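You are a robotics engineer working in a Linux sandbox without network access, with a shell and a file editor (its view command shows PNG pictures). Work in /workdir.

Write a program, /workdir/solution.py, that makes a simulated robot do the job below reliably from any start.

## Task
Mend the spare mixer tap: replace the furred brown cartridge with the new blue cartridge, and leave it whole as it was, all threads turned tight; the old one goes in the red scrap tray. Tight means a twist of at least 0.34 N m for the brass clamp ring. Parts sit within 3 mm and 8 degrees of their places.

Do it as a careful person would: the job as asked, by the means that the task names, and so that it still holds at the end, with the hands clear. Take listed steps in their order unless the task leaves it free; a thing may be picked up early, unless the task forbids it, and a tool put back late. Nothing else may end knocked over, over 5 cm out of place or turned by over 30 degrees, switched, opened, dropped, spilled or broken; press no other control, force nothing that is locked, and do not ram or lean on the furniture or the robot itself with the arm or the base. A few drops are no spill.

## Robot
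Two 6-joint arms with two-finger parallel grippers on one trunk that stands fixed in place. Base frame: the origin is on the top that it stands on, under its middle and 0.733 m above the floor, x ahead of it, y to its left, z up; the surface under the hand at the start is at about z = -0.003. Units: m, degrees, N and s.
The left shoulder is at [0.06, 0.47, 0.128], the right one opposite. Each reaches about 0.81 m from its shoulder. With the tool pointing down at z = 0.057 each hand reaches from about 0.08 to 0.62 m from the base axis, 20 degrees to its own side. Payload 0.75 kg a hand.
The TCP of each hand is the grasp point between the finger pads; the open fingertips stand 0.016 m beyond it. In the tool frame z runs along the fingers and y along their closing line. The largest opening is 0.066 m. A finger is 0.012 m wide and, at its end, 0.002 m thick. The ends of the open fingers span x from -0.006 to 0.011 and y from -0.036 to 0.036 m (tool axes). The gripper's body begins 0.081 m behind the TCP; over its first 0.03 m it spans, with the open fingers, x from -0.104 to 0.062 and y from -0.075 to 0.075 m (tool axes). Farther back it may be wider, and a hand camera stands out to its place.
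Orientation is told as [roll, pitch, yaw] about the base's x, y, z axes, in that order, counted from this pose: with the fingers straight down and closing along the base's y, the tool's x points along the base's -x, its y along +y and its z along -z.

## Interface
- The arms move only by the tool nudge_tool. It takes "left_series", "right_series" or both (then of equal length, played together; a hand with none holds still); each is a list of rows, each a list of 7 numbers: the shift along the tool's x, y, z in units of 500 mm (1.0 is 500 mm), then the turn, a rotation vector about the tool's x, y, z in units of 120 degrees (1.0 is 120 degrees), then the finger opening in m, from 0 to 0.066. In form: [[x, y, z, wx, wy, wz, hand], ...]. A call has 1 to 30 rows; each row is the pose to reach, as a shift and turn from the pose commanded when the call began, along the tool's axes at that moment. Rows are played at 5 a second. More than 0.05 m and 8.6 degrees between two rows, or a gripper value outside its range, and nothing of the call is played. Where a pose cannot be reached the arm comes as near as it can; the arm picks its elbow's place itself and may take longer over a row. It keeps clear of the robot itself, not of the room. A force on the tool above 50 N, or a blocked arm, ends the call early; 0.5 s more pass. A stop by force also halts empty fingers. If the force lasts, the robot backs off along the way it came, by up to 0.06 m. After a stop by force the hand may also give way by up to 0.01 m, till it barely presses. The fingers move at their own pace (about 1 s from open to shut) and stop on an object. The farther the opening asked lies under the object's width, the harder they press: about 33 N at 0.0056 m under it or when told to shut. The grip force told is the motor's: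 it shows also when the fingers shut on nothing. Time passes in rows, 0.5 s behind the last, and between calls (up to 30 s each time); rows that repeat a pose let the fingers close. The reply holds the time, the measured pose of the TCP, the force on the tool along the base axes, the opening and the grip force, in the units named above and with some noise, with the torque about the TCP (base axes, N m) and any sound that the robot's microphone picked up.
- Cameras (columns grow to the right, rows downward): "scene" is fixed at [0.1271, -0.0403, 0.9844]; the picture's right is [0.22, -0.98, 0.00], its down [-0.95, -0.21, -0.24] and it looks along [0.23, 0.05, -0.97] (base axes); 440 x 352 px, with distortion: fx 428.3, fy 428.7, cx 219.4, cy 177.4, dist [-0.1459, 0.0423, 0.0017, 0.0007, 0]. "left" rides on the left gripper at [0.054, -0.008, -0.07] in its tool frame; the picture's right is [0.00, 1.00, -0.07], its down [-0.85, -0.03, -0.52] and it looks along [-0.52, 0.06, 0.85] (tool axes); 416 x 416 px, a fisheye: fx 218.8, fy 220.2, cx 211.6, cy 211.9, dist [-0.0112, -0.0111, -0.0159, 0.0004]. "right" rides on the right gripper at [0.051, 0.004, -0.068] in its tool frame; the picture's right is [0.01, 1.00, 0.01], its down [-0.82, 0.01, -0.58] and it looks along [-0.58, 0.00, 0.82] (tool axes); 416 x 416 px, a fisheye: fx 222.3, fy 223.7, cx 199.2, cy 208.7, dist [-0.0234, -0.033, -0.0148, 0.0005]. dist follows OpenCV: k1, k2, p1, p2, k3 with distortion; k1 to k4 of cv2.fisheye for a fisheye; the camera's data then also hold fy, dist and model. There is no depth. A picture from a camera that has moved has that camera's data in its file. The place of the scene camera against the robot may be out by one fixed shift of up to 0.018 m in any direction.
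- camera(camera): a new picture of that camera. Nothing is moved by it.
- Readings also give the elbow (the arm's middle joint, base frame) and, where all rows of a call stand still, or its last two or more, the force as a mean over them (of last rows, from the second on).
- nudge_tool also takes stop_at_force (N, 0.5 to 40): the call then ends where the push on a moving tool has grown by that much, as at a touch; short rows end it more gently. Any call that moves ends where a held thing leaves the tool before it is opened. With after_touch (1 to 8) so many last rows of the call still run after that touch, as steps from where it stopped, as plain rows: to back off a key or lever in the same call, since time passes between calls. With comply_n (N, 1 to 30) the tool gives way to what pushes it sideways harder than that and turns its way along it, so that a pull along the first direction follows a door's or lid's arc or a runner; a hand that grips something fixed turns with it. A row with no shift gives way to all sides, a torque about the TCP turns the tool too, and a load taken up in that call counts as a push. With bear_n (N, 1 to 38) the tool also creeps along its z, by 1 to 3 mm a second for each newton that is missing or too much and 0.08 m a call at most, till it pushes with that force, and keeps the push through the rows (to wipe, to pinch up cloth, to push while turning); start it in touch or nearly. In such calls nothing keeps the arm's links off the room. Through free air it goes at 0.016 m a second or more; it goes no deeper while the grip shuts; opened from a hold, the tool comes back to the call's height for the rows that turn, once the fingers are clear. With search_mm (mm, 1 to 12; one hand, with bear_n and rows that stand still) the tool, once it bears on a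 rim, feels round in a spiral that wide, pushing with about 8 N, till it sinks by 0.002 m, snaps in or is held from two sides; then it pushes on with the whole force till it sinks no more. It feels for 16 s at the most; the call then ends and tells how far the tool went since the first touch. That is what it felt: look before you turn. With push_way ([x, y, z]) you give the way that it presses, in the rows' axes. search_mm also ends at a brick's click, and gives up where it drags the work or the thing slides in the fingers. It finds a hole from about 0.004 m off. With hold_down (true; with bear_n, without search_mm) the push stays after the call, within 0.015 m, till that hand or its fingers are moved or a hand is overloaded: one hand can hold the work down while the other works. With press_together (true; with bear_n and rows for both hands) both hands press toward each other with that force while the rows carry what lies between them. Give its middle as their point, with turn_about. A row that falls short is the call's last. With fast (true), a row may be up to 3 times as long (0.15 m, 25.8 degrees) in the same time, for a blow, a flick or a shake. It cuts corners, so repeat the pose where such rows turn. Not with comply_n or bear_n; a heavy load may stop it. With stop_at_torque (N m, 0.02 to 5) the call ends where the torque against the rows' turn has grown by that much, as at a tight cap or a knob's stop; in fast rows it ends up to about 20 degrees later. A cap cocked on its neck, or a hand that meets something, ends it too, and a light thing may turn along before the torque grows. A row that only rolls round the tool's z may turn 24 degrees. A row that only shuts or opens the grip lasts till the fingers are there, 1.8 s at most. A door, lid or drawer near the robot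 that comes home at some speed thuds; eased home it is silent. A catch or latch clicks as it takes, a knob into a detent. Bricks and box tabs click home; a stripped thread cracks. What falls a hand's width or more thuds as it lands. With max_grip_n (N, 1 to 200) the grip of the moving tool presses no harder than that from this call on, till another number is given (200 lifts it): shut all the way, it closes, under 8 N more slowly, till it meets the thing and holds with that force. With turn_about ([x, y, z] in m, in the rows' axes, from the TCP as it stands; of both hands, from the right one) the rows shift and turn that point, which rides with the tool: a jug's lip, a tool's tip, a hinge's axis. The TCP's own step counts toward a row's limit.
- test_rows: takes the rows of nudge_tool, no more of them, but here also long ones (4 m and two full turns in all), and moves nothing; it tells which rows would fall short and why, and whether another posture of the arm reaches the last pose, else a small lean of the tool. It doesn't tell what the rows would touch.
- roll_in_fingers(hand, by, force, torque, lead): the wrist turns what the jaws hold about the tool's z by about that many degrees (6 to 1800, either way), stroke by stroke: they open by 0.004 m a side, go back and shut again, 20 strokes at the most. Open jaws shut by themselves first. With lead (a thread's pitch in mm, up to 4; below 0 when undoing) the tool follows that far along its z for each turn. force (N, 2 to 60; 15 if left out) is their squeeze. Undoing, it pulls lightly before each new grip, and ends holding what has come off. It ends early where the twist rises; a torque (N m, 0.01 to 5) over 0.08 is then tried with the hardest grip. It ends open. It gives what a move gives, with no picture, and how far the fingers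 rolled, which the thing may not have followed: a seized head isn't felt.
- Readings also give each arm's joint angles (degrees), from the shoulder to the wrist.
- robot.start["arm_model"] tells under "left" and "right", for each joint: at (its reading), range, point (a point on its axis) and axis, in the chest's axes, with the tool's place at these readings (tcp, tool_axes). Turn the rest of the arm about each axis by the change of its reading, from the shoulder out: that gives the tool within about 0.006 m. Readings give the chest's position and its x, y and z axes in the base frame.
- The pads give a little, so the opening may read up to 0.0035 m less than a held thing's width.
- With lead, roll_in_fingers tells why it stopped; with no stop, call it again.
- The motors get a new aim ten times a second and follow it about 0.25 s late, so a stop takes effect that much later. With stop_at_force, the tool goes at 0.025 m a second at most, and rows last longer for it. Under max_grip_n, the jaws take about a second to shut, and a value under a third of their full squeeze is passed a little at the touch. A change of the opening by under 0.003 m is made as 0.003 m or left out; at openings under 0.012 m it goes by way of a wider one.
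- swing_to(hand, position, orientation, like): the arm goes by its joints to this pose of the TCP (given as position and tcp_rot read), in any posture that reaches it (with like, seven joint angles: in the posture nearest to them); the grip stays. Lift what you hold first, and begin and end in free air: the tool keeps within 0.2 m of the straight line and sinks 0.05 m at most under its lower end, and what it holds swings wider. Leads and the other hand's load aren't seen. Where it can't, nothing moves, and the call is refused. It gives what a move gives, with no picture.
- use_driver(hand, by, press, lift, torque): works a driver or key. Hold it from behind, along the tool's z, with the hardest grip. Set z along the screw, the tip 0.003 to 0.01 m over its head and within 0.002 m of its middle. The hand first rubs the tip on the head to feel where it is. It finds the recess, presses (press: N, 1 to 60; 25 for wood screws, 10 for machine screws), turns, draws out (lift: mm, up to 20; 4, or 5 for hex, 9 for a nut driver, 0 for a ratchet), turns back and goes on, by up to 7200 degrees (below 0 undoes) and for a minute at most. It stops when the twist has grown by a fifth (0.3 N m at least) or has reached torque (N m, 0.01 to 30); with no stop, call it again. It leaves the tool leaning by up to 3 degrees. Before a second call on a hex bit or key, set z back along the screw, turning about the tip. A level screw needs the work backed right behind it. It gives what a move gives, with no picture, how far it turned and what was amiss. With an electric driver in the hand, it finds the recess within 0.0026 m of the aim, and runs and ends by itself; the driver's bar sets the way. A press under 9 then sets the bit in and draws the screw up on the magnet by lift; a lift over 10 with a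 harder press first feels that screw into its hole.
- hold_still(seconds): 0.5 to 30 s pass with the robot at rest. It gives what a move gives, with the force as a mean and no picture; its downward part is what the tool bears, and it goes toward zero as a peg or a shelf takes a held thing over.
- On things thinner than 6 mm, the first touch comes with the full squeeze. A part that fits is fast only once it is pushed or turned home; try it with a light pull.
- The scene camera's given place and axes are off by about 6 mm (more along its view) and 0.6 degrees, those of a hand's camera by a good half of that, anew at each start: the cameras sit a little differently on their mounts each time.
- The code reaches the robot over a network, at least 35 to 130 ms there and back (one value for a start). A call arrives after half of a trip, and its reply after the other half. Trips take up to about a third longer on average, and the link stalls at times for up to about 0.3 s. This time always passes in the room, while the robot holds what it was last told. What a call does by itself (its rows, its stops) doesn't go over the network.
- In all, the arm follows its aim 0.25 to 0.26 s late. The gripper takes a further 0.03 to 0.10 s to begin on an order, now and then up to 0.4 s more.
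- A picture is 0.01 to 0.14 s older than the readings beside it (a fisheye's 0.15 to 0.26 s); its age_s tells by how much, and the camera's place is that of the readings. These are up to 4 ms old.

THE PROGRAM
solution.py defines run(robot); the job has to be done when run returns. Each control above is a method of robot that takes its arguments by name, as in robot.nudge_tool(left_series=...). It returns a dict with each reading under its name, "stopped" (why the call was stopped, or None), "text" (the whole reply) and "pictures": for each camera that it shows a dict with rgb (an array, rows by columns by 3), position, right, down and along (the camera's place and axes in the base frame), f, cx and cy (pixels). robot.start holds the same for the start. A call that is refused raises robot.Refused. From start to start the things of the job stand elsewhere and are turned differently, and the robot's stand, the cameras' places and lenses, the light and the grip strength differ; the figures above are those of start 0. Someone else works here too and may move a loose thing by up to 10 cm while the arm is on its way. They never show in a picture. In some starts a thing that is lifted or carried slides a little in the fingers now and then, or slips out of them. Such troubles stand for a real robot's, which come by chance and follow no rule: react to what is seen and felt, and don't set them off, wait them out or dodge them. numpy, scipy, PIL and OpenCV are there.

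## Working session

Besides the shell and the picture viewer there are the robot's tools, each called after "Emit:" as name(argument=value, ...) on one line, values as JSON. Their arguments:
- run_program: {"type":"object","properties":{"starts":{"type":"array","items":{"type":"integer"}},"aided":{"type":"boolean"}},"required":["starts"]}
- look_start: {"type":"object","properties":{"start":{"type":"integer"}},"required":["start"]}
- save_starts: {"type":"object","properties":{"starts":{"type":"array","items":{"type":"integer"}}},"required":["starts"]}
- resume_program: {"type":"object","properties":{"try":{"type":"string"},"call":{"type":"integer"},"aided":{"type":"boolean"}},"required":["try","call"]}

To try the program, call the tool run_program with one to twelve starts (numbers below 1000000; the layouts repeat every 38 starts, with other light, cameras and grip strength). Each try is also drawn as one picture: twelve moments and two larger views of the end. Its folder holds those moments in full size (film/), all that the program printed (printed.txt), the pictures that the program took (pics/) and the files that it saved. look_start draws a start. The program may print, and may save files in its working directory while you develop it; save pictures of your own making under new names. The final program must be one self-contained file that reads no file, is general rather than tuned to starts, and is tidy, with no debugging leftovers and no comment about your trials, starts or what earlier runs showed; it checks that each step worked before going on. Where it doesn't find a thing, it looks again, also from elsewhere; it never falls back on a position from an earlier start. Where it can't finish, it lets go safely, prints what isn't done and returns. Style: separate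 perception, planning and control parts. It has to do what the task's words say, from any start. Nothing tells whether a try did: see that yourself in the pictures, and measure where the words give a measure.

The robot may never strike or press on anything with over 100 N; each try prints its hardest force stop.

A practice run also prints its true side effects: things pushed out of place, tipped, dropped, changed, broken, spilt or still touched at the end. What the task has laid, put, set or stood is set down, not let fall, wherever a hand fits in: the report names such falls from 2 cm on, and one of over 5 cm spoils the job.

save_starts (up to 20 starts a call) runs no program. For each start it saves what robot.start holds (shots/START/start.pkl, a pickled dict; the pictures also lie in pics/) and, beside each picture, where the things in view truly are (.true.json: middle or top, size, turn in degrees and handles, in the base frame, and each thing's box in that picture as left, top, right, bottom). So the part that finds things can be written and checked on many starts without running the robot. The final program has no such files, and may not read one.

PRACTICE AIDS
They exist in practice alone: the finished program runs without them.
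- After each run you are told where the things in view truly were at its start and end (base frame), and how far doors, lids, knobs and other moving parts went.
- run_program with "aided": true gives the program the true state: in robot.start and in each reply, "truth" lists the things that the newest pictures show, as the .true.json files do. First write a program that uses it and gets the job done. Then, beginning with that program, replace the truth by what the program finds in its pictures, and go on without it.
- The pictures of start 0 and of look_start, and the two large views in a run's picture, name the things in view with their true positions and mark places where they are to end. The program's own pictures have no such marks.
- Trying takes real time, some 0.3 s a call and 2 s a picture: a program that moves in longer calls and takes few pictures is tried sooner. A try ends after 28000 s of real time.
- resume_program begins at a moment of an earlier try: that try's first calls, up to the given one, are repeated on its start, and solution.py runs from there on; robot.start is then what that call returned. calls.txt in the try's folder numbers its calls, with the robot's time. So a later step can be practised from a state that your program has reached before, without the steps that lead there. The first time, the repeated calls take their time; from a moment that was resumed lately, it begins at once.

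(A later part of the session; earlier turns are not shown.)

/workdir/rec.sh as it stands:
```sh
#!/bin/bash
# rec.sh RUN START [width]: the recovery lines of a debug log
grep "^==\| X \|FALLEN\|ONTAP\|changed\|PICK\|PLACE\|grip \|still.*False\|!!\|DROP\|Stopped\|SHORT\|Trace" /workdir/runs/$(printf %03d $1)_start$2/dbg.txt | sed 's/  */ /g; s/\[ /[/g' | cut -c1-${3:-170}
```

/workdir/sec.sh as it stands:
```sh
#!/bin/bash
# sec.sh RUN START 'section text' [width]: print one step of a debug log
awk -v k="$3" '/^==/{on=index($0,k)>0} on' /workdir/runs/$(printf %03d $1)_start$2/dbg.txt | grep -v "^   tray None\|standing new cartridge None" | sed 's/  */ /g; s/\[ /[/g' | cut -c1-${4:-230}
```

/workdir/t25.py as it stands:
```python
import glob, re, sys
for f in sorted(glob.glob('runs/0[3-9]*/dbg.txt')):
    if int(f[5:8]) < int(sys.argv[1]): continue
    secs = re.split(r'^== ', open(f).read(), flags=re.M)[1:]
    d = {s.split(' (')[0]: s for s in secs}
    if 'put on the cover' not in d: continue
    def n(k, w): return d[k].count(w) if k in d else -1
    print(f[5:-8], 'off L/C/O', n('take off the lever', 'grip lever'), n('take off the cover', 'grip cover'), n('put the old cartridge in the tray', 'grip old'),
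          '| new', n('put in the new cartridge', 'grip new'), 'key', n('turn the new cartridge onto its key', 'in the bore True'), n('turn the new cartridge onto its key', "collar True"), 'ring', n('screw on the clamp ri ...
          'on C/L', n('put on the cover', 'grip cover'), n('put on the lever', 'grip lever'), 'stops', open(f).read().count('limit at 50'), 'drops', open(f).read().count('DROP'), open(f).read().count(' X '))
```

```bash
cd /workdir; ./rec.sh 47 128 150; python t25.py 47
```

```text
== look over the work (call 0, t 0, cpu 0)
== take off the lever (call 74, t 197.7, cpu 13)
 grip lever True w41.9 ratio 0.974 TRUE [0.1 0.1 120.1] y-0 t0
 !! call 124 t=245.6 pop 
 PLACE [-85.1 -137.6 0. ] y-3.3 t0.0 [50.8 8.6 123.4 3.4 50.1 50.9] 1.7s
== take off the cover (call 163, t 285.2, cpu 17)
 grip cover True w54.1 ratio 0.979 TRUE [0.1 0.4 78.1] y-0 t0
 !! call 204 t=324.5 pop 
 PLACE [-100.6 -212.1 0. ] y86.9 t0.0 [45.8 -3. 139.4 -3.2 42.7 -39.1] 3.3s
== undo the clamp ring (call 255, t 381.4, cpu 22)
 grip clamp ring True w46.6 ratio 0.968 TRUE [0.1 0.4 83. ] y-0 t0
 grip clamp ring True w47.0 ratio 0.977 TRUE [0.1 0.4 85. ] y-94 t0
 grip clamp ring True w46.7 ratio 0.971 TRUE [0.1 -0.6 86. ] y148 t0
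 grip clamp ring True w46.7 ratio 0.971 TRUE [0.1 0.9 86.9] y30 t0
 grip clamp ring True w46.7 ratio 0.971 TRUE [0.1 -0.1 87.9] y-88 t0
== lay the clamp ring aside (call 409, t 538.1, cpu 23)
 PLACE [-113.2 133. 0. ] y156.5 t0.0 [75.6 42.3 65.6 -1.8 67. 109.1] 1.4s
== put the old cartridge in the tray (call 438, t 576.8, cpu 26)
 grip old cartridge True w29.1 ratio 0.947 TRUE [-0.9 -0.5 69.8] y-0 t0
 grip old cartridge True w29.1 ratio 0.947 TRUE [0. 0. 70.8] y-0 t0
 grip old cartridge True w29.1 ratio 0.947 TRUE [-0.9 0. 71.8] y1 t0
 grip old cartridge True w29.1 ratio 0.947 TRUE [-0.9 0. 72.8] y1 t0
 grip old cartridge True w29.1 ratio 0.947 TRUE [0. 0. 73.7] y1 t1
 grip old cartridge True w29.1 ratio 0.947 TRUE [-0.9 0. 74.7] y1 t1
 grip old cartridge True w29.1 ratio 0.947 TRUE [-0.9 0. 75.7] y1 t2
 grip old cartridge True w29.1 ratio 0.947 TRUE [-0.9 0. 75.7] y1 t2
 grip old cartridge True w29.1 ratio 0.947 TRUE [-0.9 -1. 76.7] y1 t2
 grip old cartridge True w29.1 ratio 0.947 TRUE [-1.9 -1. 78.6] y1 t3
 grip old cartridge True w29.1 ratio 0.947 TRUE [-1.9 0. 79.6] y1 t3
 grip old cartridge True w29.1 ratio 0.947 TRUE [-1.9 0.5 81.6] y-0 t3
== put in the new cartridge (call 833, t 908.8, cpu 32)
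 PICK left new cartridge spin 75 slant 15 [53.1 49.2 50.6 -12.8 84.9 106.1]
 grip new cartridge True w29.1 ratio 0.947 TRUE [61.6 113.7 -0.5] y61 t0
== turn the new cartridge onto its key (call 940, t 1019.2, cpu 35)
 grip cartridge in the bore True w29.1 ratio 0.947 TRUE [0.1 0.4 81.6] y-45 t1
 grip cartridge's collar True w20.0 ratio 0.939 TRUE [0.1 0.4 80.6] y2 t1
== screw on the clamp ring (call 1048, t 1125.1, cpu 37)
 PICK right clamp ring spin -150 slant 0 [75. 45.3 59.9 -1.1 73.4 71. ]
 grip clamp ring True w47.2 ratio 0.981 TRUE [-146.5 113.4 -0. ] y-49 t0
 grip clamp ring True w45.9 ratio 0.954 TRUE [0.1 0.4 87.9] y-55 t0
 grip clamp ring True w45.9 ratio 0.954 TRUE [0. -1.1 86.9] y66 t0
 grip clamp ring True w45.9 ratio 0.954 TRUE [0.1 0.4 86. ] y-173 t0
 grip clamp ring True w45.9 ratio 0.954 TRUE [0.1 0.4 85. ] y-52 t0
 grip clamp ring True w45.9 ratio 0.954 TRUE [0. -0.5 84. ] y68 t0
 grip clamp ring True w45.9 ratio 0.954 TRUE [0. 0. 83.] y-171 t0
 !! call 1245 t=1375.5 stopped in row 6 (right hand): the torque grew by the amount asked; the commanded pose is now the measured one
== put on the cover (call 1260, t 1386.9, cpu 41)
 PICK right cover spin -0 slant 0 [44.6 -4.7 140. -0.7 42.8 -42. ]
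 still cover False [-122.1 -226.1 4.5] y89.1 t0.9 TRUE [-119.1 -229.5 0. ] y92 t0 0.21 0.23
 PICK right cover spin -0 slant 0 [40.7 -2.3 139.4 1.1 41.9 -47.2]
 still cover False [-124.9 -222.9 3.9] y88.9 t0.8 TRUE [-119.1 -228.6 1. ] y92 t0 0.22 0.22
 PICK right cover spin -0 slant 0 [44. -3.8 139. -0.3 43.2 -42.7]
 grip cover True w54.1 ratio 0.979 TRUE [-119.1 -228.6 0. ] y92 t0
 !! call 1728 t=1801.0 snap 
== put on the lever (call 1737, t 1807.9, cpu 50)
 PICK right lever spin -0 slant 0 [53. 6.6 126.5 -0.6 45.3 56.9]
 grip lever True w41.9 ratio 0.974 TRUE [-114.1 -152.4 1. ] y-0 t0
 !! call 1828 t=1901.5 snap 
== see that the old cartridge is still in the tray (call 1837, t 1908.3, cpu 53)
== take the hands away (call 1842, t 1920.1, cpu 53)
047_start116 off L/C/O 1 1 3 | new 1 key 1 1 ring 5 on C/L 1 1 stops 1 drops 0 0
047_start121 off L/C/O 1 1 3 | new 1 key 1 1 ring 7 on C/L 1 1 stops 1 drops 0 0
047_start126 off L/C/O 1 1 1 | new 1 key 1 1 ring 6 on C/L 1 1 stops 0 drops 0 0
047_start127 off L/C/O 1 1 3 | new 1 key 1 1 ring 6 on C/L 1 1 stops 1 drops 0 0
047_start128 off L/C/O 1 1 12 | new 1 key 1 1 ring 7 on C/L 1 1 stops 0 drops 0 0
047_start129 off L/C/O 1 1 1 | new 1 key 1 1 ring 6 on C/L 1 2 stops 1 drops 1 0
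047_start130 off L/C/O 1 1 1 | new 1 key 1 1 ring 6 on C/L 1 3 stops 2 drops 0 0
047_start131 off L/C/O 1 1 3 | new 1 key 2 1 ring 5 on C/L 1 1 stops 1 drops 0 0
047_start132 off L/C/O 1 1 2 | new 1 key 5 5 ring 6 on C/L 1 1 stops 0 drops 0 0
047_start133 off L/C/O 1 1 4 | new 1 key 1 1 ring 5 on C/L 1 1 stops 1 drops 0 0
047_start134 off L/C/O 1 1 2 | new 1 key 5 5 ring 6 on C/L 1 2 stops 3 drops 0 0
047_start135 off L/C/O 1 1 1 | new 1 key 1 1 ring 6 on C/L 1 1 stops 1 drops 0 0
```

```bash
cd /workdir; cat src/f_hand.py; cat src/z_debug.py
```

```text
# ======================================================================================
# Control
# ======================================================================================

TOUCH = 4.5       # N beyond friction that count as a contact


class Hand:
    """Moves one arm and its gripper.

    The joints are springs with friction: each stands still while its command leads its reading
    by an angle within its slack. Fine moves up and down are made by the shoulder with the elbow
    at rest, so they run true, and the shoulder's lead beyond its slack gauges the force.
    """
    SLACK = np.radians([[-0.25, -0.2, -0.8, -0.2, -0.15, -0.25], [0.15, 0.2, 0.05, 0.2, 0.25, 0.25]])
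    SHOULDER_SAG = np.radians([4.5, 1.0])                   # per metre of reach
    SHOULDER_STIFFNESS = 260                                # N m per radian
    SWEEP = np.array([2, 2, 1.3, 1, 1, 1])                  # how much each joint's turn fills a row
    STEERING = np.radians([0.55, 0, 0, 0.9, 0.8, 1.0])      # the most lead that steering builds up

    def __init__(self, robot, side):
        self.robot, self.side, self.arm = robot, side, Arm(robot.start, side)
        self.outward = 1 if side == "left" else -1
        self.extra_slack = np.zeros(2)
        self.held = self.in_hand = self.grip_width = self.sound = None
        self.read(robot.start)
        self.command, self.opening = self.joints, FULL_OPENING
        self.mount = self.pose.inverse @ View(robot.start["pictures"][side]).read

    @property
    def pose(self):
        return self.arm.true_pose(self.joints)

    @property
    def part_pose(self):
        return self.pose @ self.in_hand

    @property
    def tip(self):
        """The point of the tool that is steered: a held part's underside, else the fingers' end."""
        return self.in_hand.p if self.held else FINGERTIPS.mean(0)

    @property
    def lead(self):
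        return self.command - self.joints

    def height_above(self, goal):
        return self.pose(self.tip)[2] - goal(self.tip)[2]

    def slack(self, joints):
        """Each joint's lead when it turns backward (first row) and forward, which lowers the hand."""
        slack, reach = self.SLACK.copy(), self.arm.bearing(self.arm.true_pose(joints).p)[0]
        slack[:, Arm.SHOULDER] += self.extra_slack - self.SHOULDER_SAG * min(reach, 0.56)
        return slack

    # ---- Calls to the robot

    def read(self, reply):
        tool = Pose(turn("xyz", reply[f"{self.side}_tcp_rot"]) @ DOWNWARD, reply[f"{self.side}_position"])
        rounded = np.radians(reply[f"{self.side}_joint angles"])[Arm.JOINTS]
        joints = self.arm.solve(tool, rounded)
        self.joints = rounded if joints is None else joints
        self.width = reply[f"{self.side}_gripper_width"]
        self.twist = abs(reply[f"{self.side}_ft_torque"][2])
        self.stopped = reply["stopped"]
        if self.stopped:
            self.command = self.joints
        self.sound = [self.sound, *re.findall("snap|pop", str(reply.get("heard")))][-1]
        if self.held and (self.width < self.grip_width - 4 * MM or "left the tool" in str(self.stopped)):
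            part, self.held = self.held, None
            raise Dropped(f"the {part.name} slipped out of the fingers")

    def picture(self):
        self.read(self.robot.hold_still(seconds=0.5))
        view = View(self.robot.camera(camera=self.side)["pictures"][self.side])
        view.pose = self.pose @ self.mount
        view.hidden |= view.cover([self.pose(piece) for piece in finger_pieces(self.width + 2 * MM)], 0)
        return view

    def aim(self, lead):
        """Command the joints to these angles ahead of their readings."""
        self.command = self.joints + lead
        pose = self.arm.chain(self.command)[0]
        self.read(self.robot.swing_to(
            hand=self.side, position=pose.p.tolist(), like=np.insert(np.degrees(self.command), 2, 0).tolist(),
            orientation=Rotation.from_matrix(pose.R @ DOWNWARD).as_euler("xyz", degrees=True).tolist()))

    def play(self, commands, **options):
        """Run through joint commands, five a second; tells whether that went without a stop."""
        for first in range(0, len(commands), 30):
            origin, batch = self.arm.chain(self.command)[0].inverse, commands[first:first + 30]
            steps = [origin @ self.arm.chain(joints)[0] for joints in batch]
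            rows = [np.r_[step.p / 0.5, np.degrees(rotvec(step.R)) / 120, self.opening].tolist() for step in steps]
            self.command = batch[-1]
            self.read(self.robot.nudge_tool(**{f"{self.side}_series": rows}, **options))
            if self.stopped:
                return False
        return True

    # ---- Moves through free air

    def over(self, goal, height):
        """The pose from which the shoulder alone lowers the tool by this much onto the goal."""
        joints = self.arm.joints_for(goal)
        if joints is None:
            raise Failure(f"a place is out of the {self.side} arm's reach")
        return self.arm.true_pose(self.arm.hinged(joints, goal.raised(height), self.tip))

    def move(self, goal):
        """Go to a pose along a straight line, to within some millimetres."""
        start, end = self.pose, self.arm.joints_for(goal)
        if end is None:
            raise Failure(f"a place is out of the {self.side} arm's reach")
        travel = goal.p - start.p
        count = int(max(np.linalg.norm(travel) / (25 * MM), np.degrees(np.abs(end - self.joints).sum()) / 7)) + 1
        last, lead, commands = self.joints, self.slack(self.joints).mean(0), [self.command]
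        for share in np.arange(1, count + 1) / count:
            joints = self.arm.brought_to(self.joints + share * (end - self.joints), start.p + share * travel)
            backward, forward = self.slack(joints)
            moves = np.abs(joints - last) > 0.1 * (forward - backward)
            lead = np.where(moves, np.where(joints > last, forward, backward), lead)
            last = np.where(moves, joints, last)
            rows = int(np.degrees(np.abs(last + lead - commands[-1]) @ self.SWEEP) / 8.5) + 1
            commands += list(np.linspace(commands[-1], last + lead, rows + 1)[1:])
        if not self.play(commands[1:] + commands[-1:]):
            raise Failure(f"the {self.side} arm was stopped")

    # ---- Fine moves

    def relax(self):
        self.aim(self.slack(self.joints).mean(0))

    def steered(self, error):
        """Leads that work off a joint error sideways and leave the shoulder and the elbow at ease."""
        limit = self.STEERING + np.abs(error)
        return np.where(self.STEERING > 0, np.clip(self.lead + 0.7 * error, -limit, limit),
                        self.slack(self.joints).mean(0))

    def settle(self, goal, tolerance):
        """Work the tip sideways till it is this nearly in line with its place at the goal."""
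        for _ in range(15):
            error = self.arm.hinged(self.joints, goal.raised(self.height_above(goal)), self.tip) - self.joints
            if flat_length(goal(self.tip) - self.pose(self.tip)) < tolerance and np.abs(error).max() < np.radians(0.8):
                return
            self.aim(self.steered(error))

    def slide(self, goal, step, force=TOUCH, until=lambda: False):
        """Go straight up or down in steps; tells whether that ended before this force was met."""
        down = int(self.height_above(goal) > 0)
        way, excess, drift = 2 * down - 1, -np.radians(0.2), [self.extra_slack[down]] * 2
        for _ in range(90):
            left = way * self.height_above(goal)
            if left < 0.7 * MM or until():
                return True
            advance = np.clip(left, 1.5 * MM, step)
            error = self.arm.hinged(self.joints, goal.raised(way * (left - advance)), self.tip) - self.joints
            levers = -self.arm.chain(self.joints)[1][2]
            lead = self.steered(error)
            lead[Arm.SHOULDER] = self.slack(self.joints)[down, Arm.SHOULDER] + way * excess + error[Arm.SHOULDER]
            lead[Arm.ELBOW] += way * max(excess, 0) * levers[Arm.ELBOW] / levers[Arm.SHOULDER]
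            self.aim(lead)
            excess = way * (self.lead - self.slack(self.joints)[down])[Arm.SHOULDER]
            if left - way * self.height_above(goal) > 0.6 * advance and excess < np.radians(0.7):
                drift.append(np.clip(self.extra_slack[down] + way * excess, *np.radians([-0.7, 0.7])))
                excess -= way * (np.median(drift[-7:]) - self.extra_slack[down])
                self.extra_slack[down] = np.median(drift[-7:])
            elif self.stopped or self.SHOULDER_STIFFNESS * excess / max(levers[Arm.SHOULDER], 0.45) > force:
                break
        return False

    def home_in(self, goal):
        for _ in range(5):
            if abs(self.height_above(goal)) > 1.5 * MM:
                self.slide(goal, 2 * MM)
            self.settle(goal, 0.5 * MM)
            if abs(self.height_above(goal)) < 2.5 * MM:
                return

    def press(self, force):
        self.slide(self.pose.raised(-25 * MM), 2 * MM, force)

    def snap_in(self, depth, force):
        """Push down by this depth and with this force at most; tells whether a part is heard to snap in."""
        self.slide(self.pose.raised(-max(depth, MM)), 2 * MM, force, until=lambda: self.sound == "snap")
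        return self.sound == "snap"

    def roll(self, degrees, pace=20, **options):
        """Turn the wrist alone, anticlockwise from above, by `pace` degrees a row."""
        way = -np.sign(self.arm.axes[Arm.ROLL] @ self.arm.tool.R[:, 2]) * np.eye(6)[Arm.ROLL]
        angles = np.linspace(0, np.radians(degrees), max(1, int(np.ceil(abs(degrees) / pace))) + 1)[1:]
        return self.play([self.command + angle * way for angle in angles], **options)

    # ---- The fingers

    def set_fingers(self, opening):
        self.held = None
        self.relax()
        self.opening = opening
        self.play([self.command])

    def grip(self, part, scale):
        """Shut the fingers; tells whether they stop at this part's width."""
        self.set_fingers(0.0)
        return abs(self.width + MM - 2 * part.radius * scale) < 4 * MM

    def take_over(self, part, pose):
        """From now on steer and watch the gripped part, which has this pose."""
        in_hand = self.pose.inverse @ pose
        self.held, self.in_hand, self.grip_width = part, Pose(in_hand.R, in_hand.p * [1, 0, 1]), self.width


# ---------------- debugging wrapper (not in the final program)
import pickle, time, copy, traceback
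np.set_printoptions(precision=1, suppress=True, linewidth=220)
import builtins
_OUT = []
def print(*a):
    t = ' '.join(map(str, a)); _OUT.append(t)
    if not t.startswith((' ', '==')): builtins.print(t[-200:] if t.startswith('Trace') else t[:130])
_LOG = []; _T = {}; _J = []; _CALLS = []; _TR = []
_KEY = {'old cartridge': 'brown', 'new cartridge': 'new blue', 'cartridge in the bore': 'new blue', "cartridge's collar": 'new blue', 'clamp ring': 'ring', 'cover': 'cover', 'lever': 'lever'}
def _pp(P): return None if P is None else (P.R, P.p)
def _snap(sc):
    return sc and dict(tap=_pp(sc.tap), scale=sc.scale, board=_pp(sc.board), board_sides=sc.board_sides, tray=_pp(sc.tray), tray_sides=sc.tray_sides,
                       fitted={p.name: _pp(q) for p, q in sc.fitted.items()}, loose={p.name: _pp(q) for p, q in sc.loose.items()})
def _tt(key):
    return next((t for n, t in _T.items() if key in n), None)
def _ttap():
    t = _tt('spare mixer')
    if not t: return None, None
    s = sum(t['size']) / 0.42
    return upright([*t['centre'][:2], t['foot_top_z'][0]], t['yaw'] + 90) @ Pose(p=[0.03023 * s, 0, 0]), s
def _true_rel(part):
    tap, s = _ttap(); t = _tt('brown' if part is SUNK and OLD in _J[0].scene.fitted else _KEY[part.name])
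    if not (tap and t): return ''
    if t['tilt'] > 12: return f'TRUE centre {tap.inverse(t["centre"]) / s / MM} y{t["yaw"] + 90 - tap.yaw:.0f} t{t["tilt"]}'
    P = upright([*t['centre'][:2], t['centre'][2] - t['size'][2] / 2], t['yaw'] + 90)
    if part is LEVER: P = P @ Pose(p=[0.03135 * s, 0, 0])
    P = tap.inverse @ P
    return f'TRUE {P.p / s / MM} y{P.yaw:.0f} t{t["tilt"]}'
def _rel(P):
    sc = _J[0].scene; P = sc.tap.inverse @ P
    return f'{P.p / sc.scale / MM} y{P.yaw:.1f} t{P.tilt:.1f}'
class _Robot:
    def __init__(s, r): s.r = r; s.start = r.start; s.Refused = r.Refused; s.n = 0; s.t = 0
    def __getattr__(s, name):
        def call(**kw):
            rep = getattr(s.r, name)(**kw); s.n += 1; s.t = rep.get('time', s.t)
            if name == 'camera':
                _T.clear(); _T.update({t['name']: t for t in rep.get('truth') or [] if 'centre' in t})
                _LOG.append(dict(side=kw['camera'], pic=rep['pictures'][kw['camera']], truth=dict(_T), call=s.n))
            else:
                s.last = rep
                if rep.get('heard') or rep['stopped']: print(f'      !! call {s.n} t={s.t}', rep.get('heard') or '', rep['stopped'] or '')
            return rep
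        return call
def _wrap(owner, name, after=None, before=None):
    f = getattr(owner, name) if owner else globals()[name]
    def g(*a, **k):
        c = before(*a, **k) if before else None
        r = f(*a, **k)
        if after: after(r, c, *a, **k)
        return r
    if owner: setattr(owner, name, g)
    else: globals()[name] = g
def _b_pic(r, c, h):
    _LOG[-1].update(joints=h.joints, tool=_pp(h.pose), mount=_pp(h.mount), width=h.width, held=h.held and h.held.name, in_hand=_pp(h.in_hand), scene=_snap(_J[0].scene))
_wrap(Hand, 'picture', _b_pic)
_wrap(Hand, 'read', lambda r, c, h, rep: hasattr(h, 'command') and _CALLS.append(dict(n=h.robot.n, side=h.side, q=h.joints, c=h.command, p=h.pose.p, tip=h.pose(h.tip), F=rep[h.side + '_contact_force'], T=rep[h.side + '_ft_torque'], w=h.width, held=h.held and h.held.name)))
_wrap(None, 'adjust', lambda r, c, *a, **k: _TR.append(f'{r[1]}/{r[0]}'))
_wrap(None, 'measure_held', lambda r, c, *a, **k: _TR.append(f'held {r[1]:.2f} d{r[0] and (r[0].p - a[4].p) / MM}'))
def _a_look(v, c, j, h, *a, **k):
    g = c[0].gap(h.pose); t = c[1].gap(j.scene.tap); _LOG[-1].update(after=_pp(v.pose), scene_after=_snap(j.scene), in_hand_after=_pp(h.in_hand))
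    print(f'   look#{len(_LOG) - 1} c{h.robot.n} {h.side[0]} d{g[:3] / MM}{np.degrees(g[3:])} tap{t[:2] / MM}{np.degrees(t[5]):.1f}', *_TR,
          f'| {_rel(h.part_pose)} {_true_rel(h.held)}' if h.held else '')
_wrap(Job, 'look', _a_look, lambda j, h, *a, **k: (_TR.clear(), h.pose, j.scene.tap)[1:])
_wrap(Job, 'still_there', lambda r, c, j, v, p: print('   still', p.name, r, _rel(j.scene.loose[p]), _true_rel(p), *_SH), lambda *a: _SH.clear())
_wrap(None, 'find_new_cartridge', lambda r, c, sc, v: r and print('   new', _rel(r), _true_rel(NEW), *_SH), lambda *a: _SH.clear())
def _a_found(r, c, sc, vs, p, place=None):
    print('   FALLEN' if place is not None else '   ONTAP', f'#{len(_LOG) - 1}', p.name, '' if place is None else _rel(Pose(p=place)), '->', r[0] and _rel(r[0]), f'{r[1]:.2f}', _true_rel(p))
    _LOG[-1].update(search=(p.name, place, _snap(sc)))
_wrap(None, 'find_fallen', _a_found); _wrap(None, 'find_on_tap', _a_found)
_wrap(None, 'changed_places', lambda r, c, *a: print('   changed', *[_rel(Pose(p=p))[:-10] for p in r]))
_wrap(Job, 'pick_up', None, lambda j, h, p, g: print('   PICK', h.side, p.name, f'spin {g.yaw:.0f} slant {180 - g.tilt:.0f}', np.degrees(h.arm.joints_for(j.scene.loose[p] @ g))))
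_wrap(None, 'parking_place', lambda r, c, sc, arm, p, ih, *a: print('   PLACE', _rel(r), np.degrees(arm.joints_for(r @ ih.inverse)), f'{time.process_time() - c:.1f}s'), lambda *a: time.process_time())
_wrap(Job, 'push_free', None, lambda j, h, p, path: print('   PICK by pushing', h.side, p.name, _rel(path[0]), '->', _rel(path[-1])))
_SH = []
_wrap(None, 'with_slot_known', lambda r, c, *a: print('   slot', _rel(r), _true_rel(NEW)))
_wrap(None, 'fit_outline', lambda r, c, *a, **k: _SH.append(f'{r[1]:.2f}'))
def _a_tray(r, c, sc, v):
    tap, s = _ttap(); t = _tt('tray')
    print('   tray', r and (_rel(r[0]), r[1][:2] / MM), tap and t and tap.inverse(t['centre']) / s / MM)
_wrap(None, 'find_tray', _a_tray)
def _a_slide(r, c, h, goal, *a, **k):
    C = _CALLS[c:]; sc = _J[0].scene; dz = - sc.level
    print(f'   slide c{h.robot.n} {r} n{len(C)} r{h.arm.bearing(goal.p)[0]:.2f} to {(goal(h.tip)[2] + dz) / sc.scale / MM:.0f} xs{np.degrees(h.extra_slack)} dev{max([flat_length(x["tip"] - goal(h.tip)) for x in C] + [0]) / MM:.1f} el{np.degrees(C[-1]["q"][2] - _CALLS[c - 1]["q"][2]) if C else 0:.1f}:',
          *[f'{(x["tip"][2] + dz) / sc.scale / MM:.1f}/{np.degrees(x["c"] - x["q"])[1]:.1f}' for x in C[-(5 if r else 10):]], f'F{C[-1]["F"]}' if C else '')
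_wrap(Hand, 'slide', _a_slide, lambda *a, **k: len(_CALLS))
_wrap(Hand, 'settle', lambda r, c, h, g, tol: len(_CALLS) - c > 5 and print(f'   settle n{len(_CALLS) - c} {(g(h.tip) - h.pose(h.tip))[:2] / MM}'), lambda *a, **k: len(_CALLS))
_wrap(Hand, 'grip', lambda r, c, h, p, s: print(f'   grip {p.name} {r} w{h.width / MM:.1f} ratio {h.width / 2 / p.radius / (_ttap()[1] or s):.3f}', _true_rel(p)))
_wrap(Hand, 'roll', lambda r, c, h, d, *a, **k: h.opening == 0 and print(f'   roll {d:.0f} {r} yaw {h.pose.yaw:.1f} T{h.twist} z{h.pose.p[2] / MM:.1f} lead{np.degrees(h.lead)}'))
_wrap(Job, 'inspect', lambda r, c, j, h, p, *a: print('   inspect', p.name, r, f'dz{j.scene.fitted[p].p[2] / MM:.1f} y{j.scene.fitted[p].yaw:.1f}', *_SH, _true_rel(p)), lambda *a: _SH.clear())
def _a_move(r, c, h, goal):
    g = h.pose.gap(goal)
    if np.linalg.norm(g[:3]) > 12 * MM or np.degrees(np.linalg.norm(g[3:])) > 4: print(f'   MOVE SHORT c{h.robot.n}', goal.p / MM, g[:3] / MM, np.degrees(g[3:]), 'q', np.degrees(h.joints), 'lead', np.degrees(h.lead), h.robot.last['text'][:150].replace('\n', ' '))
_wrap(Hand, 'move', _a_move)
def _a_survey(sc, c, shots):
    tap, s = _ttap()
    print('   survey', sc.tap.p / MM, round(sc.tap.yaw, 1), f'scale {sc.scale:.4f}', sc.board_sides / MM, tap and f'TRUE {tap.p / MM} {tap.yaw:.0f} {s:.4f} ratio {sc.scale / s:.4f}', len(shots))
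    for a in dict.fromkeys(x[1] for x in shots): print('     errors', np.degrees(a.errors[:6]), a.errors[6:] / MM)
    print('     resid', np.array([np.linalg.norm(v.pose.gap(a.true_pose(q) @ m)[:3]) / MM for v, a, q, m in shots]))
_wrap(None, 'survey', _a_survey)
_steps = Job.steps
_STATES = {}; _RESUME = None; _EXPERIMENT = None
_PARTS = {p.name: p for p in (OLD, NEW, SUNK, COLLAR, RING, COVER, LEVER)}
import io, base64
_BIG = {}
def _dump(j):
    def plain(o):
        if isinstance(o, Part): return ('@part', o.name)
        if isinstance(o, _Robot): return ('@robot',)
        if isinstance(o, Hand) and o.side in seen: return ('@hand', o.side)
        if isinstance(o, Hand): seen.add(o.side)
        if type(o).__name__ in ('Job', 'Hand', 'Arm', 'Scene', 'Pose'): return ('@obj', type(o).__name__, {k: plain(v) for k, v in vars(o).items() if k != 'troubles'})
        if isinstance(o, dict): return ('@dict', [(plain(k), plain(v)) for k, v in o.items()])
        if isinstance(o, (list, tuple)): return ('@list', [plain(v) for v in o])
        if isinstance(o, np.ndarray) and o.size > 9999: return _BIG.setdefault(id(o), o.astype(np.float16))
        return copy.deepcopy(o)
    seen = set(); return plain(j)
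def _load(o, robot, hands):
    if isinstance(o, np.ndarray) and o.dtype == np.float16: return o.astype(np.float32)
    if not isinstance(o, tuple): return o
    if o[0] == '@part': return _PARTS[o[1]]
    if o[0] == '@robot': return robot
    if o[0] == '@hand': return hands[o[1]]
    if o[0] == '@dict': return {_load(k, robot, hands): _load(v, robot, hands) for k, v in o[1]}
    if o[0] == '@list': return [_load(v, robot, hands) for v in o[1]]
    x = hands[o[2]['side']] if o[1] == 'Hand' else _J[0] if o[1] == 'Job' else Scene(None) if o[1] == 'Scene' else object.__new__(globals()[o[1]])
    vars(x).update({k: _load(v, robot, hands) for k, v in o[2].items()}); return x
def _named(j):
    _J.append(j); steps = _steps(j)
    def mk(n, f):
        def g():
            _STATES[n] = (j.left.robot.n, _dump(j))
            print(f'== {n} (call {j.left.robot.n}, t {j.left.robot.t}, cpu {time.process_time():.0f})')
            if _EXPERIMENT and _EXPERIMENT[0] in n: _EXPERIMENT[1](j); raise SystemExit
            f()
            if _STOP and _STOP in n: raise SystemExit
        return n, g
    if _RESUME:
        name, (j.left.robot.n, state) = pickle.loads(base64.b64decode(_RESUME))
        _load(state, j.left.robot, dict(left=j.left, right=j.right)); steps = steps[[n for n, f in steps].index(name):]
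    return [mk(n, f) for n, f in steps]
Job.steps = _named
def _halt(j):
    h = j.active; h.held = None; h.set_fingers(FULL_OPENING); j.rise(h)
    for a in (0.05, -0.05): h.move(viewpoint(h.arm, j.scene.tap.p + [0, 0.05 * h.outward, 0], 0.24, a)); j.look(h)
    r = h.robot.r.camera(camera='scene'); _T.update({t['name']: t for t in r.get('truth') or [] if 'centre' in t})
_read = Hand.read
def _rd(h, rep):
    part = getattr(h, 'held', None)
    try: _read(h, rep)
    except Dropped:
        where = _rel(h.part_pose)
        if _HALT: _halt(_J[0])
        print('DROP', part.name, 'at', where, _true_rel(part) if _HALT else '')
        raise SystemExit if _HALT else Dropped(part.name + ' dropped')
Hand.read = _rd
_HALT = False
_run = run
_STOP = None
def run(robot):
    r = _Robot(robot)
    if _RESUME: r.start = dict(robot.start, pictures={s: robot.camera(camera=s)['pictures'][s] for s in ('left', 'right')})
    try: _run(r)
    except SystemExit: pass
    except Exception: print(traceback.format_exc())
    finally:
        print(' END calls', r.n, 'pics', len(_LOG), 't', r.t); open('dbg.txt', 'w').write('\n'.join(_OUT) + '\n')
        pickle.dump(dict(log=_LOG, calls=_CALLS, states=_STATES, start={k: v for k, v in robot.start.items()}), open('dbg.pkl', 'wb'))
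```

```bash
cd /workdir; ./sec.sh 47 128 'put the old' 200 | head -70
```

```text
== put the old cartridge in the tray (call 438, t 576.8, cpu 26)
 look#46 c445 r d[0.7 0.4 -0. ][0.3 -0.2 -0.2] tap[-0.5 -0.4]-0.5 [115 65]/[132 66] 
 slide c456 True n6 r0.47 to 143 xs[-0.3 -0. ] dev1.5 el0.2: 160.5/-0.1 152.5/-0.4 148.2/-0.3 144.6/-0.1 142.0/-0.3 F[-3.3, -4.6, 0.0]
 look#47 c458 r d[0.1 -0.1 -0.3][0. -0.1 -0. ] tap[-0. -0.2]-0.0 [119 56]/[132 56] 
 slide c470 True n10 r0.47 to 94 xs[-0.3 0.1] dev1.2 el-0.0: 113.6/-0.4 111.4/-0.0 105.3/-0.2 100.3/-0.2 94.5/-0.3 F[-5.6, -8.3, -1.3]
 look#48 c472 r d[0.5 -0.3 -0.6][0. 0. 0.] tap[0.2 0. ]-0.1 [101 31]/[106 31] 
 look#49 c475 r d[0.4 -0.2 -0.1][0. 0.1 -0. ] tap[0.1 -0. ]0.0 [101 31]/[108 31] 
 inspect old cartridge True dz0.0 y0.3 0.43 TRUE [-0.9 -0.5 69.8] y-0 t0
 grip old cartridge True w29.1 ratio 0.947 TRUE [-0.9 -0.5 69.8] y-0 t0
 slide c485 True n8 r0.47 to 75 xs[-0.3 0.1] dev4.2 el-1.3: 70.2/-3.9 70.2/-4.3 70.7/-4.6 72.5/-5.0 76.4/-5.3 F[4.2, 6.5, -23.2]
 slide c490 False n5 r0.48 to 96 xs[-0.3 0.1] dev1.7 el0.0: 75.9/-2.8 75.9/-3.2 75.9/-3.6 75.9/-3.9 76.2/-4.3 F[7.4, 13.3, -13.6]
 slide c494 False n4 r0.47 to 52 xs[-0.3 0.1] dev2.5 el0.1: 71.1/-0.7 71.0/-0.5 71.0/-0.2 70.9/-0.0 F[0.0, -5.8, 3.4]
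 look#50 c498 r d[-2.4 -0.9 0.3][0.2 0. -0.1] tap[1.9 0.1]-0.9 [98 27]/[110 32] 
 look#51 c501 r d[0.3 0. -0.3][0. 0. 0.1] tap[0.8 -0.1]-0.1 [99 29]/[108 32] 
 inspect old cartridge True dz1.3 y1.9 0.45 TRUE [0. 0. 70.8] y-0 t0
 grip old cartridge True w29.1 ratio 0.947 TRUE [0. 0. 70.8] y-0 t0
 slide c511 True n8 r0.47 to 76 xs[-0.3 0.1] dev2.9 el-0.9: 71.5/-3.9 71.5/-4.2 71.5/-4.6 73.3/-4.9 75.8/-5.3 F[11.8, 16.1, -17.2]
 slide c516 False n5 r0.48 to 95 xs[-0.3 0.1] dev1.9 el0.3: 74.6/-2.9 74.6/-3.2 74.7/-3.6 74.6/-3.9 74.6/-4.2 F[2.4, 4.1, -18.1]
 slide c519 False n3 r0.47 to 50 xs[-0.3 0.1] dev1.5 el0.0: 72.1/-0.5 72.1/-0.2 72.0/0.0 F[-2.2, -7.5, 3.7]
 look#52 c523 r d[-1. -1. 0.2][0.1 -0.1 -0. ] tap[0.9 0.5]0.3 [100 27]/[107 31] 
 slide c525 True n2 r0.47 to 94 xs[-0.3 0.1] dev0.7 el0.1: 95.7/-0.1 93.4/-0.2 F[-1.6, -1.9, 3.6]
 look#53 c528 r d[0.6 -0.2 -0. ][-0. -0. 0.1] tap[0.6 0. ]0.1 [103 28]/[107 31] 
 inspect old cartridge True dz2.4 y1.4 0.42 TRUE [-0.9 0. 71.8] y1 t0
 grip old cartridge True w29.1 ratio 0.947 TRUE [-0.9 0. 71.8] y1 t0
 slide c537 True n7 r0.47 to 77 xs[-0.3 0.1] dev2.5 el-0.8: 72.5/-3.5 72.6/-3.9 72.8/-4.2 73.8/-4.6 76.7/-4.9 F[0.7, 1.8, -22.6]
 slide c542 False n5 r0.48 to 96 xs[-0.3 0.1] dev0.3 el-0.1: 76.6/-2.8 76.6/-3.2 76.6/-3.5 76.8/-3.9 76.9/-4.3 F[4.1, 6.8, -17.1]
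 slide c546 False n4 r0.48 to 53 xs[-0.3 0.1] dev1.4 el0.1: 72.7/-0.6 72.7/-0.4 72.6/-0.1 72.6/0.1 F[-0.6, -5.4, 7.0]
 look#54 c550 r d[-1.9 -0.7 0.2][0.1 0.1 -0.1] tap[1. 0.1]-0.5 [100 25]/[108 29] 
 look#55 c555 r d[0.3 0.1 -0.2][0. -0. -0.] tap[0.5 -0.1]-0.1 [100 27]/[106 31] 
 inspect old cartridge True dz3.4 y-0.7 0.42 TRUE [-0.9 0. 72.8] y1 t0
 grip old cartridge True w29.1 ratio 0.947 TRUE [-0.9 0. 72.8] y1 t0
 slide c566 True n9 r0.48 to 78 xs[-0.3 0.1] dev3.1 el-1.1: 74.0/-4.2 74.2/-4.6 76.4/-4.9 77.3/-5.1 78.9/-5.3 F[4.1, 6.1, -25.1]
 slide c571 False n5 r0.48 to 98 xs[-0.3 0.1] dev2.4 el0.3: 78.1/-2.8 77.9/-3.1 77.9/-3.4 77.9/-3.8 77.8/-4.2 F[3.9, 3.4, -17.1]
 slide c575 False n4 r0.48 to 53 xs[-0.3 0.1] dev0.6 el-0.1: 74.0/-0.6 74.0/-0.4 73.9/-0.2 73.9/0.1 F[-8.5, -16.2, 1.8]
 look#56 c579 r d[-1.5 -1.6 0.1][0.1 0. -0.2] tap[0.8 0.4]-0.2 [96 26]/[106 30] 
 look#57 c584 r d[0. 0.3 0. ][0. -0.1 0. ] tap[0.3 0.1]-0.1 [103 27]/[109 31] 
 inspect old cartridge True dz4.5 y-2.0 0.44 TRUE [0. 0. 73.7] y1 t1
 grip old cartridge True w29.1 ratio 0.947 TRUE [0. 0. 73.7] y1 t1
 slide c593 True n7 r0.48 to 79 xs[-0.3 0.1] dev3.3 el-0.8: 74.5/-3.5 74.6/-3.9 75.3/-4.2 77.4/-4.6 78.8/-4.8 F[-0.4, 0.0, -22.4]
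 slide c598 False n5 r0.48 to 98 xs[-0.3 0.1] dev1.6 el0.0: 78.4/-2.8 78.4/-3.2 78.4/-3.6 78.4/-3.9 78.4/-4.3 F[0.7, 0.8, -18.2]
 slide c601 False n3 r0.48 to 54 xs[-0.3 0.1] dev2.5 el0.0: 75.3/-0.5 75.3/-0.3 75.3/-0.1 F[-2.6, -10.2, -1.3]
 look#58 c605 r d[-2.8 -2.2 -0.1][0.1 0. -0.3] tap[1. 0.6]0.2 [95 27]/[108 31] 
 slide c607 True n2 r0.48 to 94 xs[-0.3 0.1] dev0.8 el-0.0: 96.2/-0.2 93.9/-0.2 F[-4.9, -5.0, 0.4]
 look#59 c611 r d[0. 0.2 -0.2][0.1 0. -0. ] tap[0.2 0. ]-0.1 [101 27]/[107 31] 
 inspect old cartridge True dz5.3 y-0.9 0.43 TRUE [-0.9 0. 74.7] y1 t1
 grip old cartridge True w29.1 ratio 0.947 TRUE [-0.9 0. 74.7] y1 t1
 slide c622 True n9 r0.48 to 80 xs[-0.3 0.1] dev4.4 el-1.3: 75.4/-4.2 75.4/-4.6 76.2/-4.9 78.6/-5.3 81.9/-5.4 F[3.3, 4.3, -23.7]
 slide c626 False n4 r0.48 to 101 xs[-0.3 0.1] dev1.6 el-0.1: 81.7/-2.9 81.6/-3.2 81.7/-3.6 81.7/-4.0 F[2.3, 2.1, -14.6]
 slide c631 False n5 r0.48 to 57 xs[-0.3 0.1] dev4.4 el-0.1: 77.3/-0.7 76.1/-0.5 76.0/-0.3 76.0/-0.1 75.9/0.0 F[-3.3, -11.9, -1.7]
 look#60 c635 r d[-3.6 -2.2 0.2][0.2 0.1 -0.4] tap[1.5 0.4]-0.5 [99 25]/[108 30] 
 look#61 c639 r d[0.3 -0.1 -0.1][0. -0. -0.1] tap[0.4 -0. ]-0.2 [103 26]/[109 30] 
 inspect old cartridge True dz6.2 y-0.0 0.46 TRUE [-0.9 0. 75.7] y1 t2
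 grip old cartridge True w29.1 ratio 0.947 TRUE [-0.9 0. 75.7] y1 t2
 slide c649 True n8 r0.48 to 81 xs[-0.3 0.1] dev2.1 el-0.7: 76.2/-3.7 76.4/-4.1 76.4/-4.4 76.6/-4.8 80.6/-5.1 F[1.4, 1.6, -21.5]
 slide c654 False n5 r0.48 to 100 xs[-0.3 0.1] dev0.3 el0.1: 80.5/-2.8 80.5/-3.1 80.5/-3.5 80.5/-3.8 80.5/-4.2 F[0.8, 1.3, -19.4]
 slide c658 False n4 r0.48 to 56 xs[-0.3 0.1] dev1.9 el-0.0: 76.5/-0.6 76.5/-0.4 76.5/-0.2 76.4/0.1 F[0.9, -2.4, 6.8]
 look#62 c662 r d[-1.8 -1.2 0.1][0. -0. -0.2] tap[0.9 0.2]-0.4 [102 26]/[110 29] 
 slide c664 True n2 r0.48 to 94 xs[-0.3 0.1] dev1.0 el-0.1: 95.5/-0.2 94.2/-0.2 F[-1.5, -1.6, 4.0]
 look#63 c666 r d[0.3 0.1 -1. ][-0. -0. -0.1] tap[0.3 -0. ]-0.1 [106 26]/[109 29] 
 inspect old cartridge True dz6.8 y0.6 0.48 TRUE [-0.9 0. 75.7] y1 t2
 grip old cartridge True w29.1 ratio 0.947 TRUE [-0.9 0. 75.7] y1 t2
 slide c677 True n9 r0.48 to 82 xs[-0.3 0.1] dev2.7 el-0.9: 77.1/-4.1 77.1/-4.5 78.4/-4.8 79.8/-5.3 81.3/-5.4 F[4.1, 7.1, -22.8]
 slide c682 False n5 r0.48 to 101 xs[-0.3 0.1] dev1.0 el0.0: 82.1/-2.8 81.8/-3.1 81.9/-3.4 81.9/-3.8 81.9/-4.1 F[3.0, 5.2, -16.3]
 slide c687 False n5 r0.48 to 58 xs[-0.3 0.1] dev3.6 el-0.3: 77.6/-0.7 77.6/-0.5 77.6/-0.3 77.4/-0.1 77.4/0.1 F[-3.1, -12.8, -2.3]
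 look#64 c691 r d[-2.9 -1.7 -0.3][0.2 0. -0.3] tap[1.3 0.4]-0.4 [98 25]/[109 29] 
 look#65 c695 r d[0.2 0.2 -0.2][0.1 -0. -0. ] tap[0.3 -0. ]-0.2 [104 26]/[110 29] 
 inspect old cartridge True dz7.6 y0.5 0.51 TRUE [-0.9 -1. 76.7] y1 t2
 grip old cartridge True w29.1 ratio 0.947 TRUE [-0.9 -1. 76.7] y1 t2
 slide c706 True n9 r0.48 to 82 xs[-0.3 0.1] dev3.6 el-0.9: 77.6/-4.2 77.8/-4.5 78.0/-4.9 81.0/-5.2 82.8/-5.4 F[9.9, 15.5, -17.4]
 slide c711 False n5 r0.48 to 102 xs[-0.3 0.1] dev1.3 el0.2: 82.1/-2.9 82.0/-3.2 81.9/-3.5 81.9/-3.9 81.9/-4.2 F[2.5, 3.7, -17.2]
```

```bash
cd /workdir; ./sec.sh 47 128 'put the old' 200 | sed -n 71,125p; cat t26.py
```

```text
 slide c714 False n3 r0.48 to 58 xs[-0.3 0.1] dev1.5 el0.0: 79.0/-0.5 78.9/-0.3 78.9/-0.0 F[-3.5, -10.0, -0.3]
 look#66 c718 r d[-1.9 -3.1 0.4][0.1 -0.1 -0.4] tap[0.8 1. ]0.6 [92 25]/[107 31] 
 slide c720 True n2 r0.48 to 94 xs[-0.3 0.1] dev1.1 el0.0: 95.3/-0.3 94.0/-0.2 F[-3.8, -4.3, 3.0]
 look#67 c722 r d[0.1 -0.1 -1.1][-0. 0.1 0.1] tap[0.1 0.1]0.0 [98 27]/[107 30] 
 inspect old cartridge True dz9.6 y-0.1 0.51 TRUE [-1.9 -1. 78.6] y1 t3
 grip old cartridge True w29.1 ratio 0.947 TRUE [-1.9 -1. 78.6] y1 t3
 slide c733 True n9 r0.48 to 84 xs[-0.3 0.1] dev1.8 el-0.7: 79.7/-4.2 80.4/-4.5 81.1/-4.8 81.9/-5.1 83.6/-5.4 F[4.3, 5.0, -23.1]
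 slide c738 False n5 r0.48 to 103 xs[-0.3 0.1] dev0.7 el-0.0: 83.7/-2.9 83.7/-3.2 83.6/-3.5 83.6/-3.9 83.7/-4.2 F[3.8, 7.5, -15.1]
 slide c741 False n3 r0.48 to 59 xs[-0.3 0.1] dev0.9 el-0.0: 80.8/-0.5 80.8/-0.3 80.8/-0.1 F[-6.0, -10.2, 2.8]
 look#68 c745 r d[-1.3 -0.5 0.6][0.1 -0.1 -0.1] tap[0.6 0.2]0.2 [94 26]/[106 31] 
 settle n6 [-0.2 -0.1]
 look#69 c753 r d[-0. 0. 0.1][-0.1 -0.1 0.1] tap[0.2 -0. ]-0.0 [95 27]/[109 30] 
 inspect old cartridge True dz11.5 y-0.1 0.52 TRUE [-1.9 0. 79.6] y1 t3
 grip old cartridge True w29.1 ratio 0.947 TRUE [-1.9 0. 79.6] y1 t3
 slide c765 True n10 r0.48 to 86 xs[-0.3 0.1] dev2.4 el-0.9: 82.0/-4.5 83.7/-4.8 84.0/-5.0 85.3/-5.3 87.1/-5.5 F[2.9, 5.7, -22.5]
 slide c770 False n5 r0.48 to 107 xs[-0.3 0.1] dev1.5 el0.1: 86.7/-2.9 86.6/-3.2 86.6/-3.5 86.7/-3.8 86.7/-4.2 F[4.3, 2.6, -17.5]
 slide c774 False n4 r0.48 to 62 xs[-0.3 0.1] dev0.9 el-0.2: 83.4/-0.7 83.3/-0.4 83.3/-0.2 83.3/0.0 F[-4.4, -7.8, 0.5]
 look#70 c778 r d[-1.9 -2.1 -0.1][0.2 0. -0.2] tap[0.7 0.8]0.3 [98 25]/[111 31] 
 slide c780 True n2 r0.48 to 94 xs[-0.3 0.1] dev2.3 el-0.1: 96.2/-0.3 94.5/-0.2 F[-3.5, -5.8, 1.8]
 look#71 c783 r d[0.1 0.2 0.1][0. -0.1 0. ] tap[0.2 0.1]-0.1 [96 26]/[107 30] 
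 inspect old cartridge True dz13.4 y-0.6 0.51 TRUE [-1.9 0.5 81.6] y-0 t3
 grip old cartridge True w29.1 ratio 0.947 TRUE [-1.9 0.5 81.6] y-0 t3
 slide c793 True n8 r0.48 to 88 xs[-0.3 0.1] dev5.8 el-1.3: 83.4/-3.8 83.5/-4.2 83.6/-4.5 84.0/-4.9 111.5/-2.7 F[-0.2, -1.1, -9.4]
 slide c801 True n8 r0.49 to 131 xs[-0.3 0.1] dev1.1 el-0.1: 121.2/-2.7 125.0/-2.6 128.1/-2.6 128.8/-2.9 133.2/-2.7 F[2.5, 2.1, -7.1]
 slide c801 True n0 r0.49 to 133 xs[-0.3 0.1] dev0.0 el0.0: 
 look#72 c803 r d[-1.2 -2. 0.9][0. -0.5 -0.1] tap[0.7 0.7]0.4 held 0.50 d[0.6 -0.5 0.6] [113 30]/[129 46] | [2.5 0.9 133.3] y-0.4 t9.2 TRUE [0.1 2.4 131.4] y1 t8
 look#73 c807 r d[15.5 15.9 5.6][-0.4 -0.3 3.2] tap[13.1 7.2]3.8 held 0.42 d[-0.1 0.1 0.4] [26 24]/[51 75] [32 72]/[52 72] | [12.5 -186.1 122.2] y29.3 t0.5 TRUE [18.3 -188.4 118.7] y32 t1
 tray ('[-4.8 -198.8 0. ] y82.8 t0.0', array([56. , 50.9])) [-2.5 -201.7 9.8]
 look#74 c810 r d[2. 0. 0.5][0. 0.4 -0.4] tap[0. 0.]0.0 held 0.46 d[0.2 0.1 -0.4] [34 23]/[43 24] | [-2.1 -199. 33.2] y26.8 t1.9 TRUE [1.4 -203.7 28.8] y29 t1
 slide c822 False n11 r0.36 to -14 xs[-0.3 0.1] dev1.5 el-0.1: 27.5/-0.2 26.4/0.0 22.8/-0.0 20.4/0.0 17.1/-0.1 12.8/-0.2 10.5/-0.2 8.1/-0.1 7.0/0.2 6.9/0.6 F[-6.2, -3.1, 10.5]
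 slide c831 True n7 r0.36 to 62 xs[-0.2 0.1] dev1.4 el-0.0: 38.8/-2.0 44.6/-2.2 52.1/-2.0 58.7/-2.1 63.1/-2.0 F[5.5, 4.6, -5.8]
 look#75 c833 r d[-0.4 -0.2 -0.6][-0.6 0.5 0.1] tap[0. 0.]0.0 [38 34]/[41 34] 
 still old cartridge True [-3.7 -198.5 5.5] y27.1 t0.5 TRUE [-0.6 -202.7 3.4] y29 t0 0.48
import glob, re, sys
import numpy as np
seen=set()
for f in sorted(glob.glob('runs/0[2-9]*/dbg.txt'))[::-1]:
    st=f.split('start')[1].split('/')[0]
    if st in seen: continue
    secs = re.split(r'^== ', open(f).read(), flags=re.M)[1:]
    d = {s.split(' (')[0]: s for s in secs}
    if 'take off the cover' not in d or 'take off the lever' not in d: continue
    seen.add(st); out=[]
    for k,w in (('take off the lever','pop'),('take off the cover','pop'),('put on the cover','snap'),('put on the lever','snap')):
        if k not in d: continue
        L=d[k].split('\n'); n=0; F='?'
        for i,l in enumerate(L):
            if ' grip ' in l: n+=1
            if '!!' in l and w in l:
                s=next((x for x in L[i:] if 'slide' in x),None)
                if s:
                    r=float(re.search(r' r([\d.]+)',s)[1]); leads=[float(x) for x in re.findall(r'\d/(-?[\d.]+)',s)]
                    if w=='pop': F=round((-min(leads)-0.2-4.5*min(r,.56))*np.pi/180*260/r)
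                    else: F=round((max(leads)-0.2+min(r,.56))*np.pi/180*260/r)
                break
        out.append(f'{F}' + (f'(x{n})' if n>1 else ''))
    print(st,*out,end=' | ')
```

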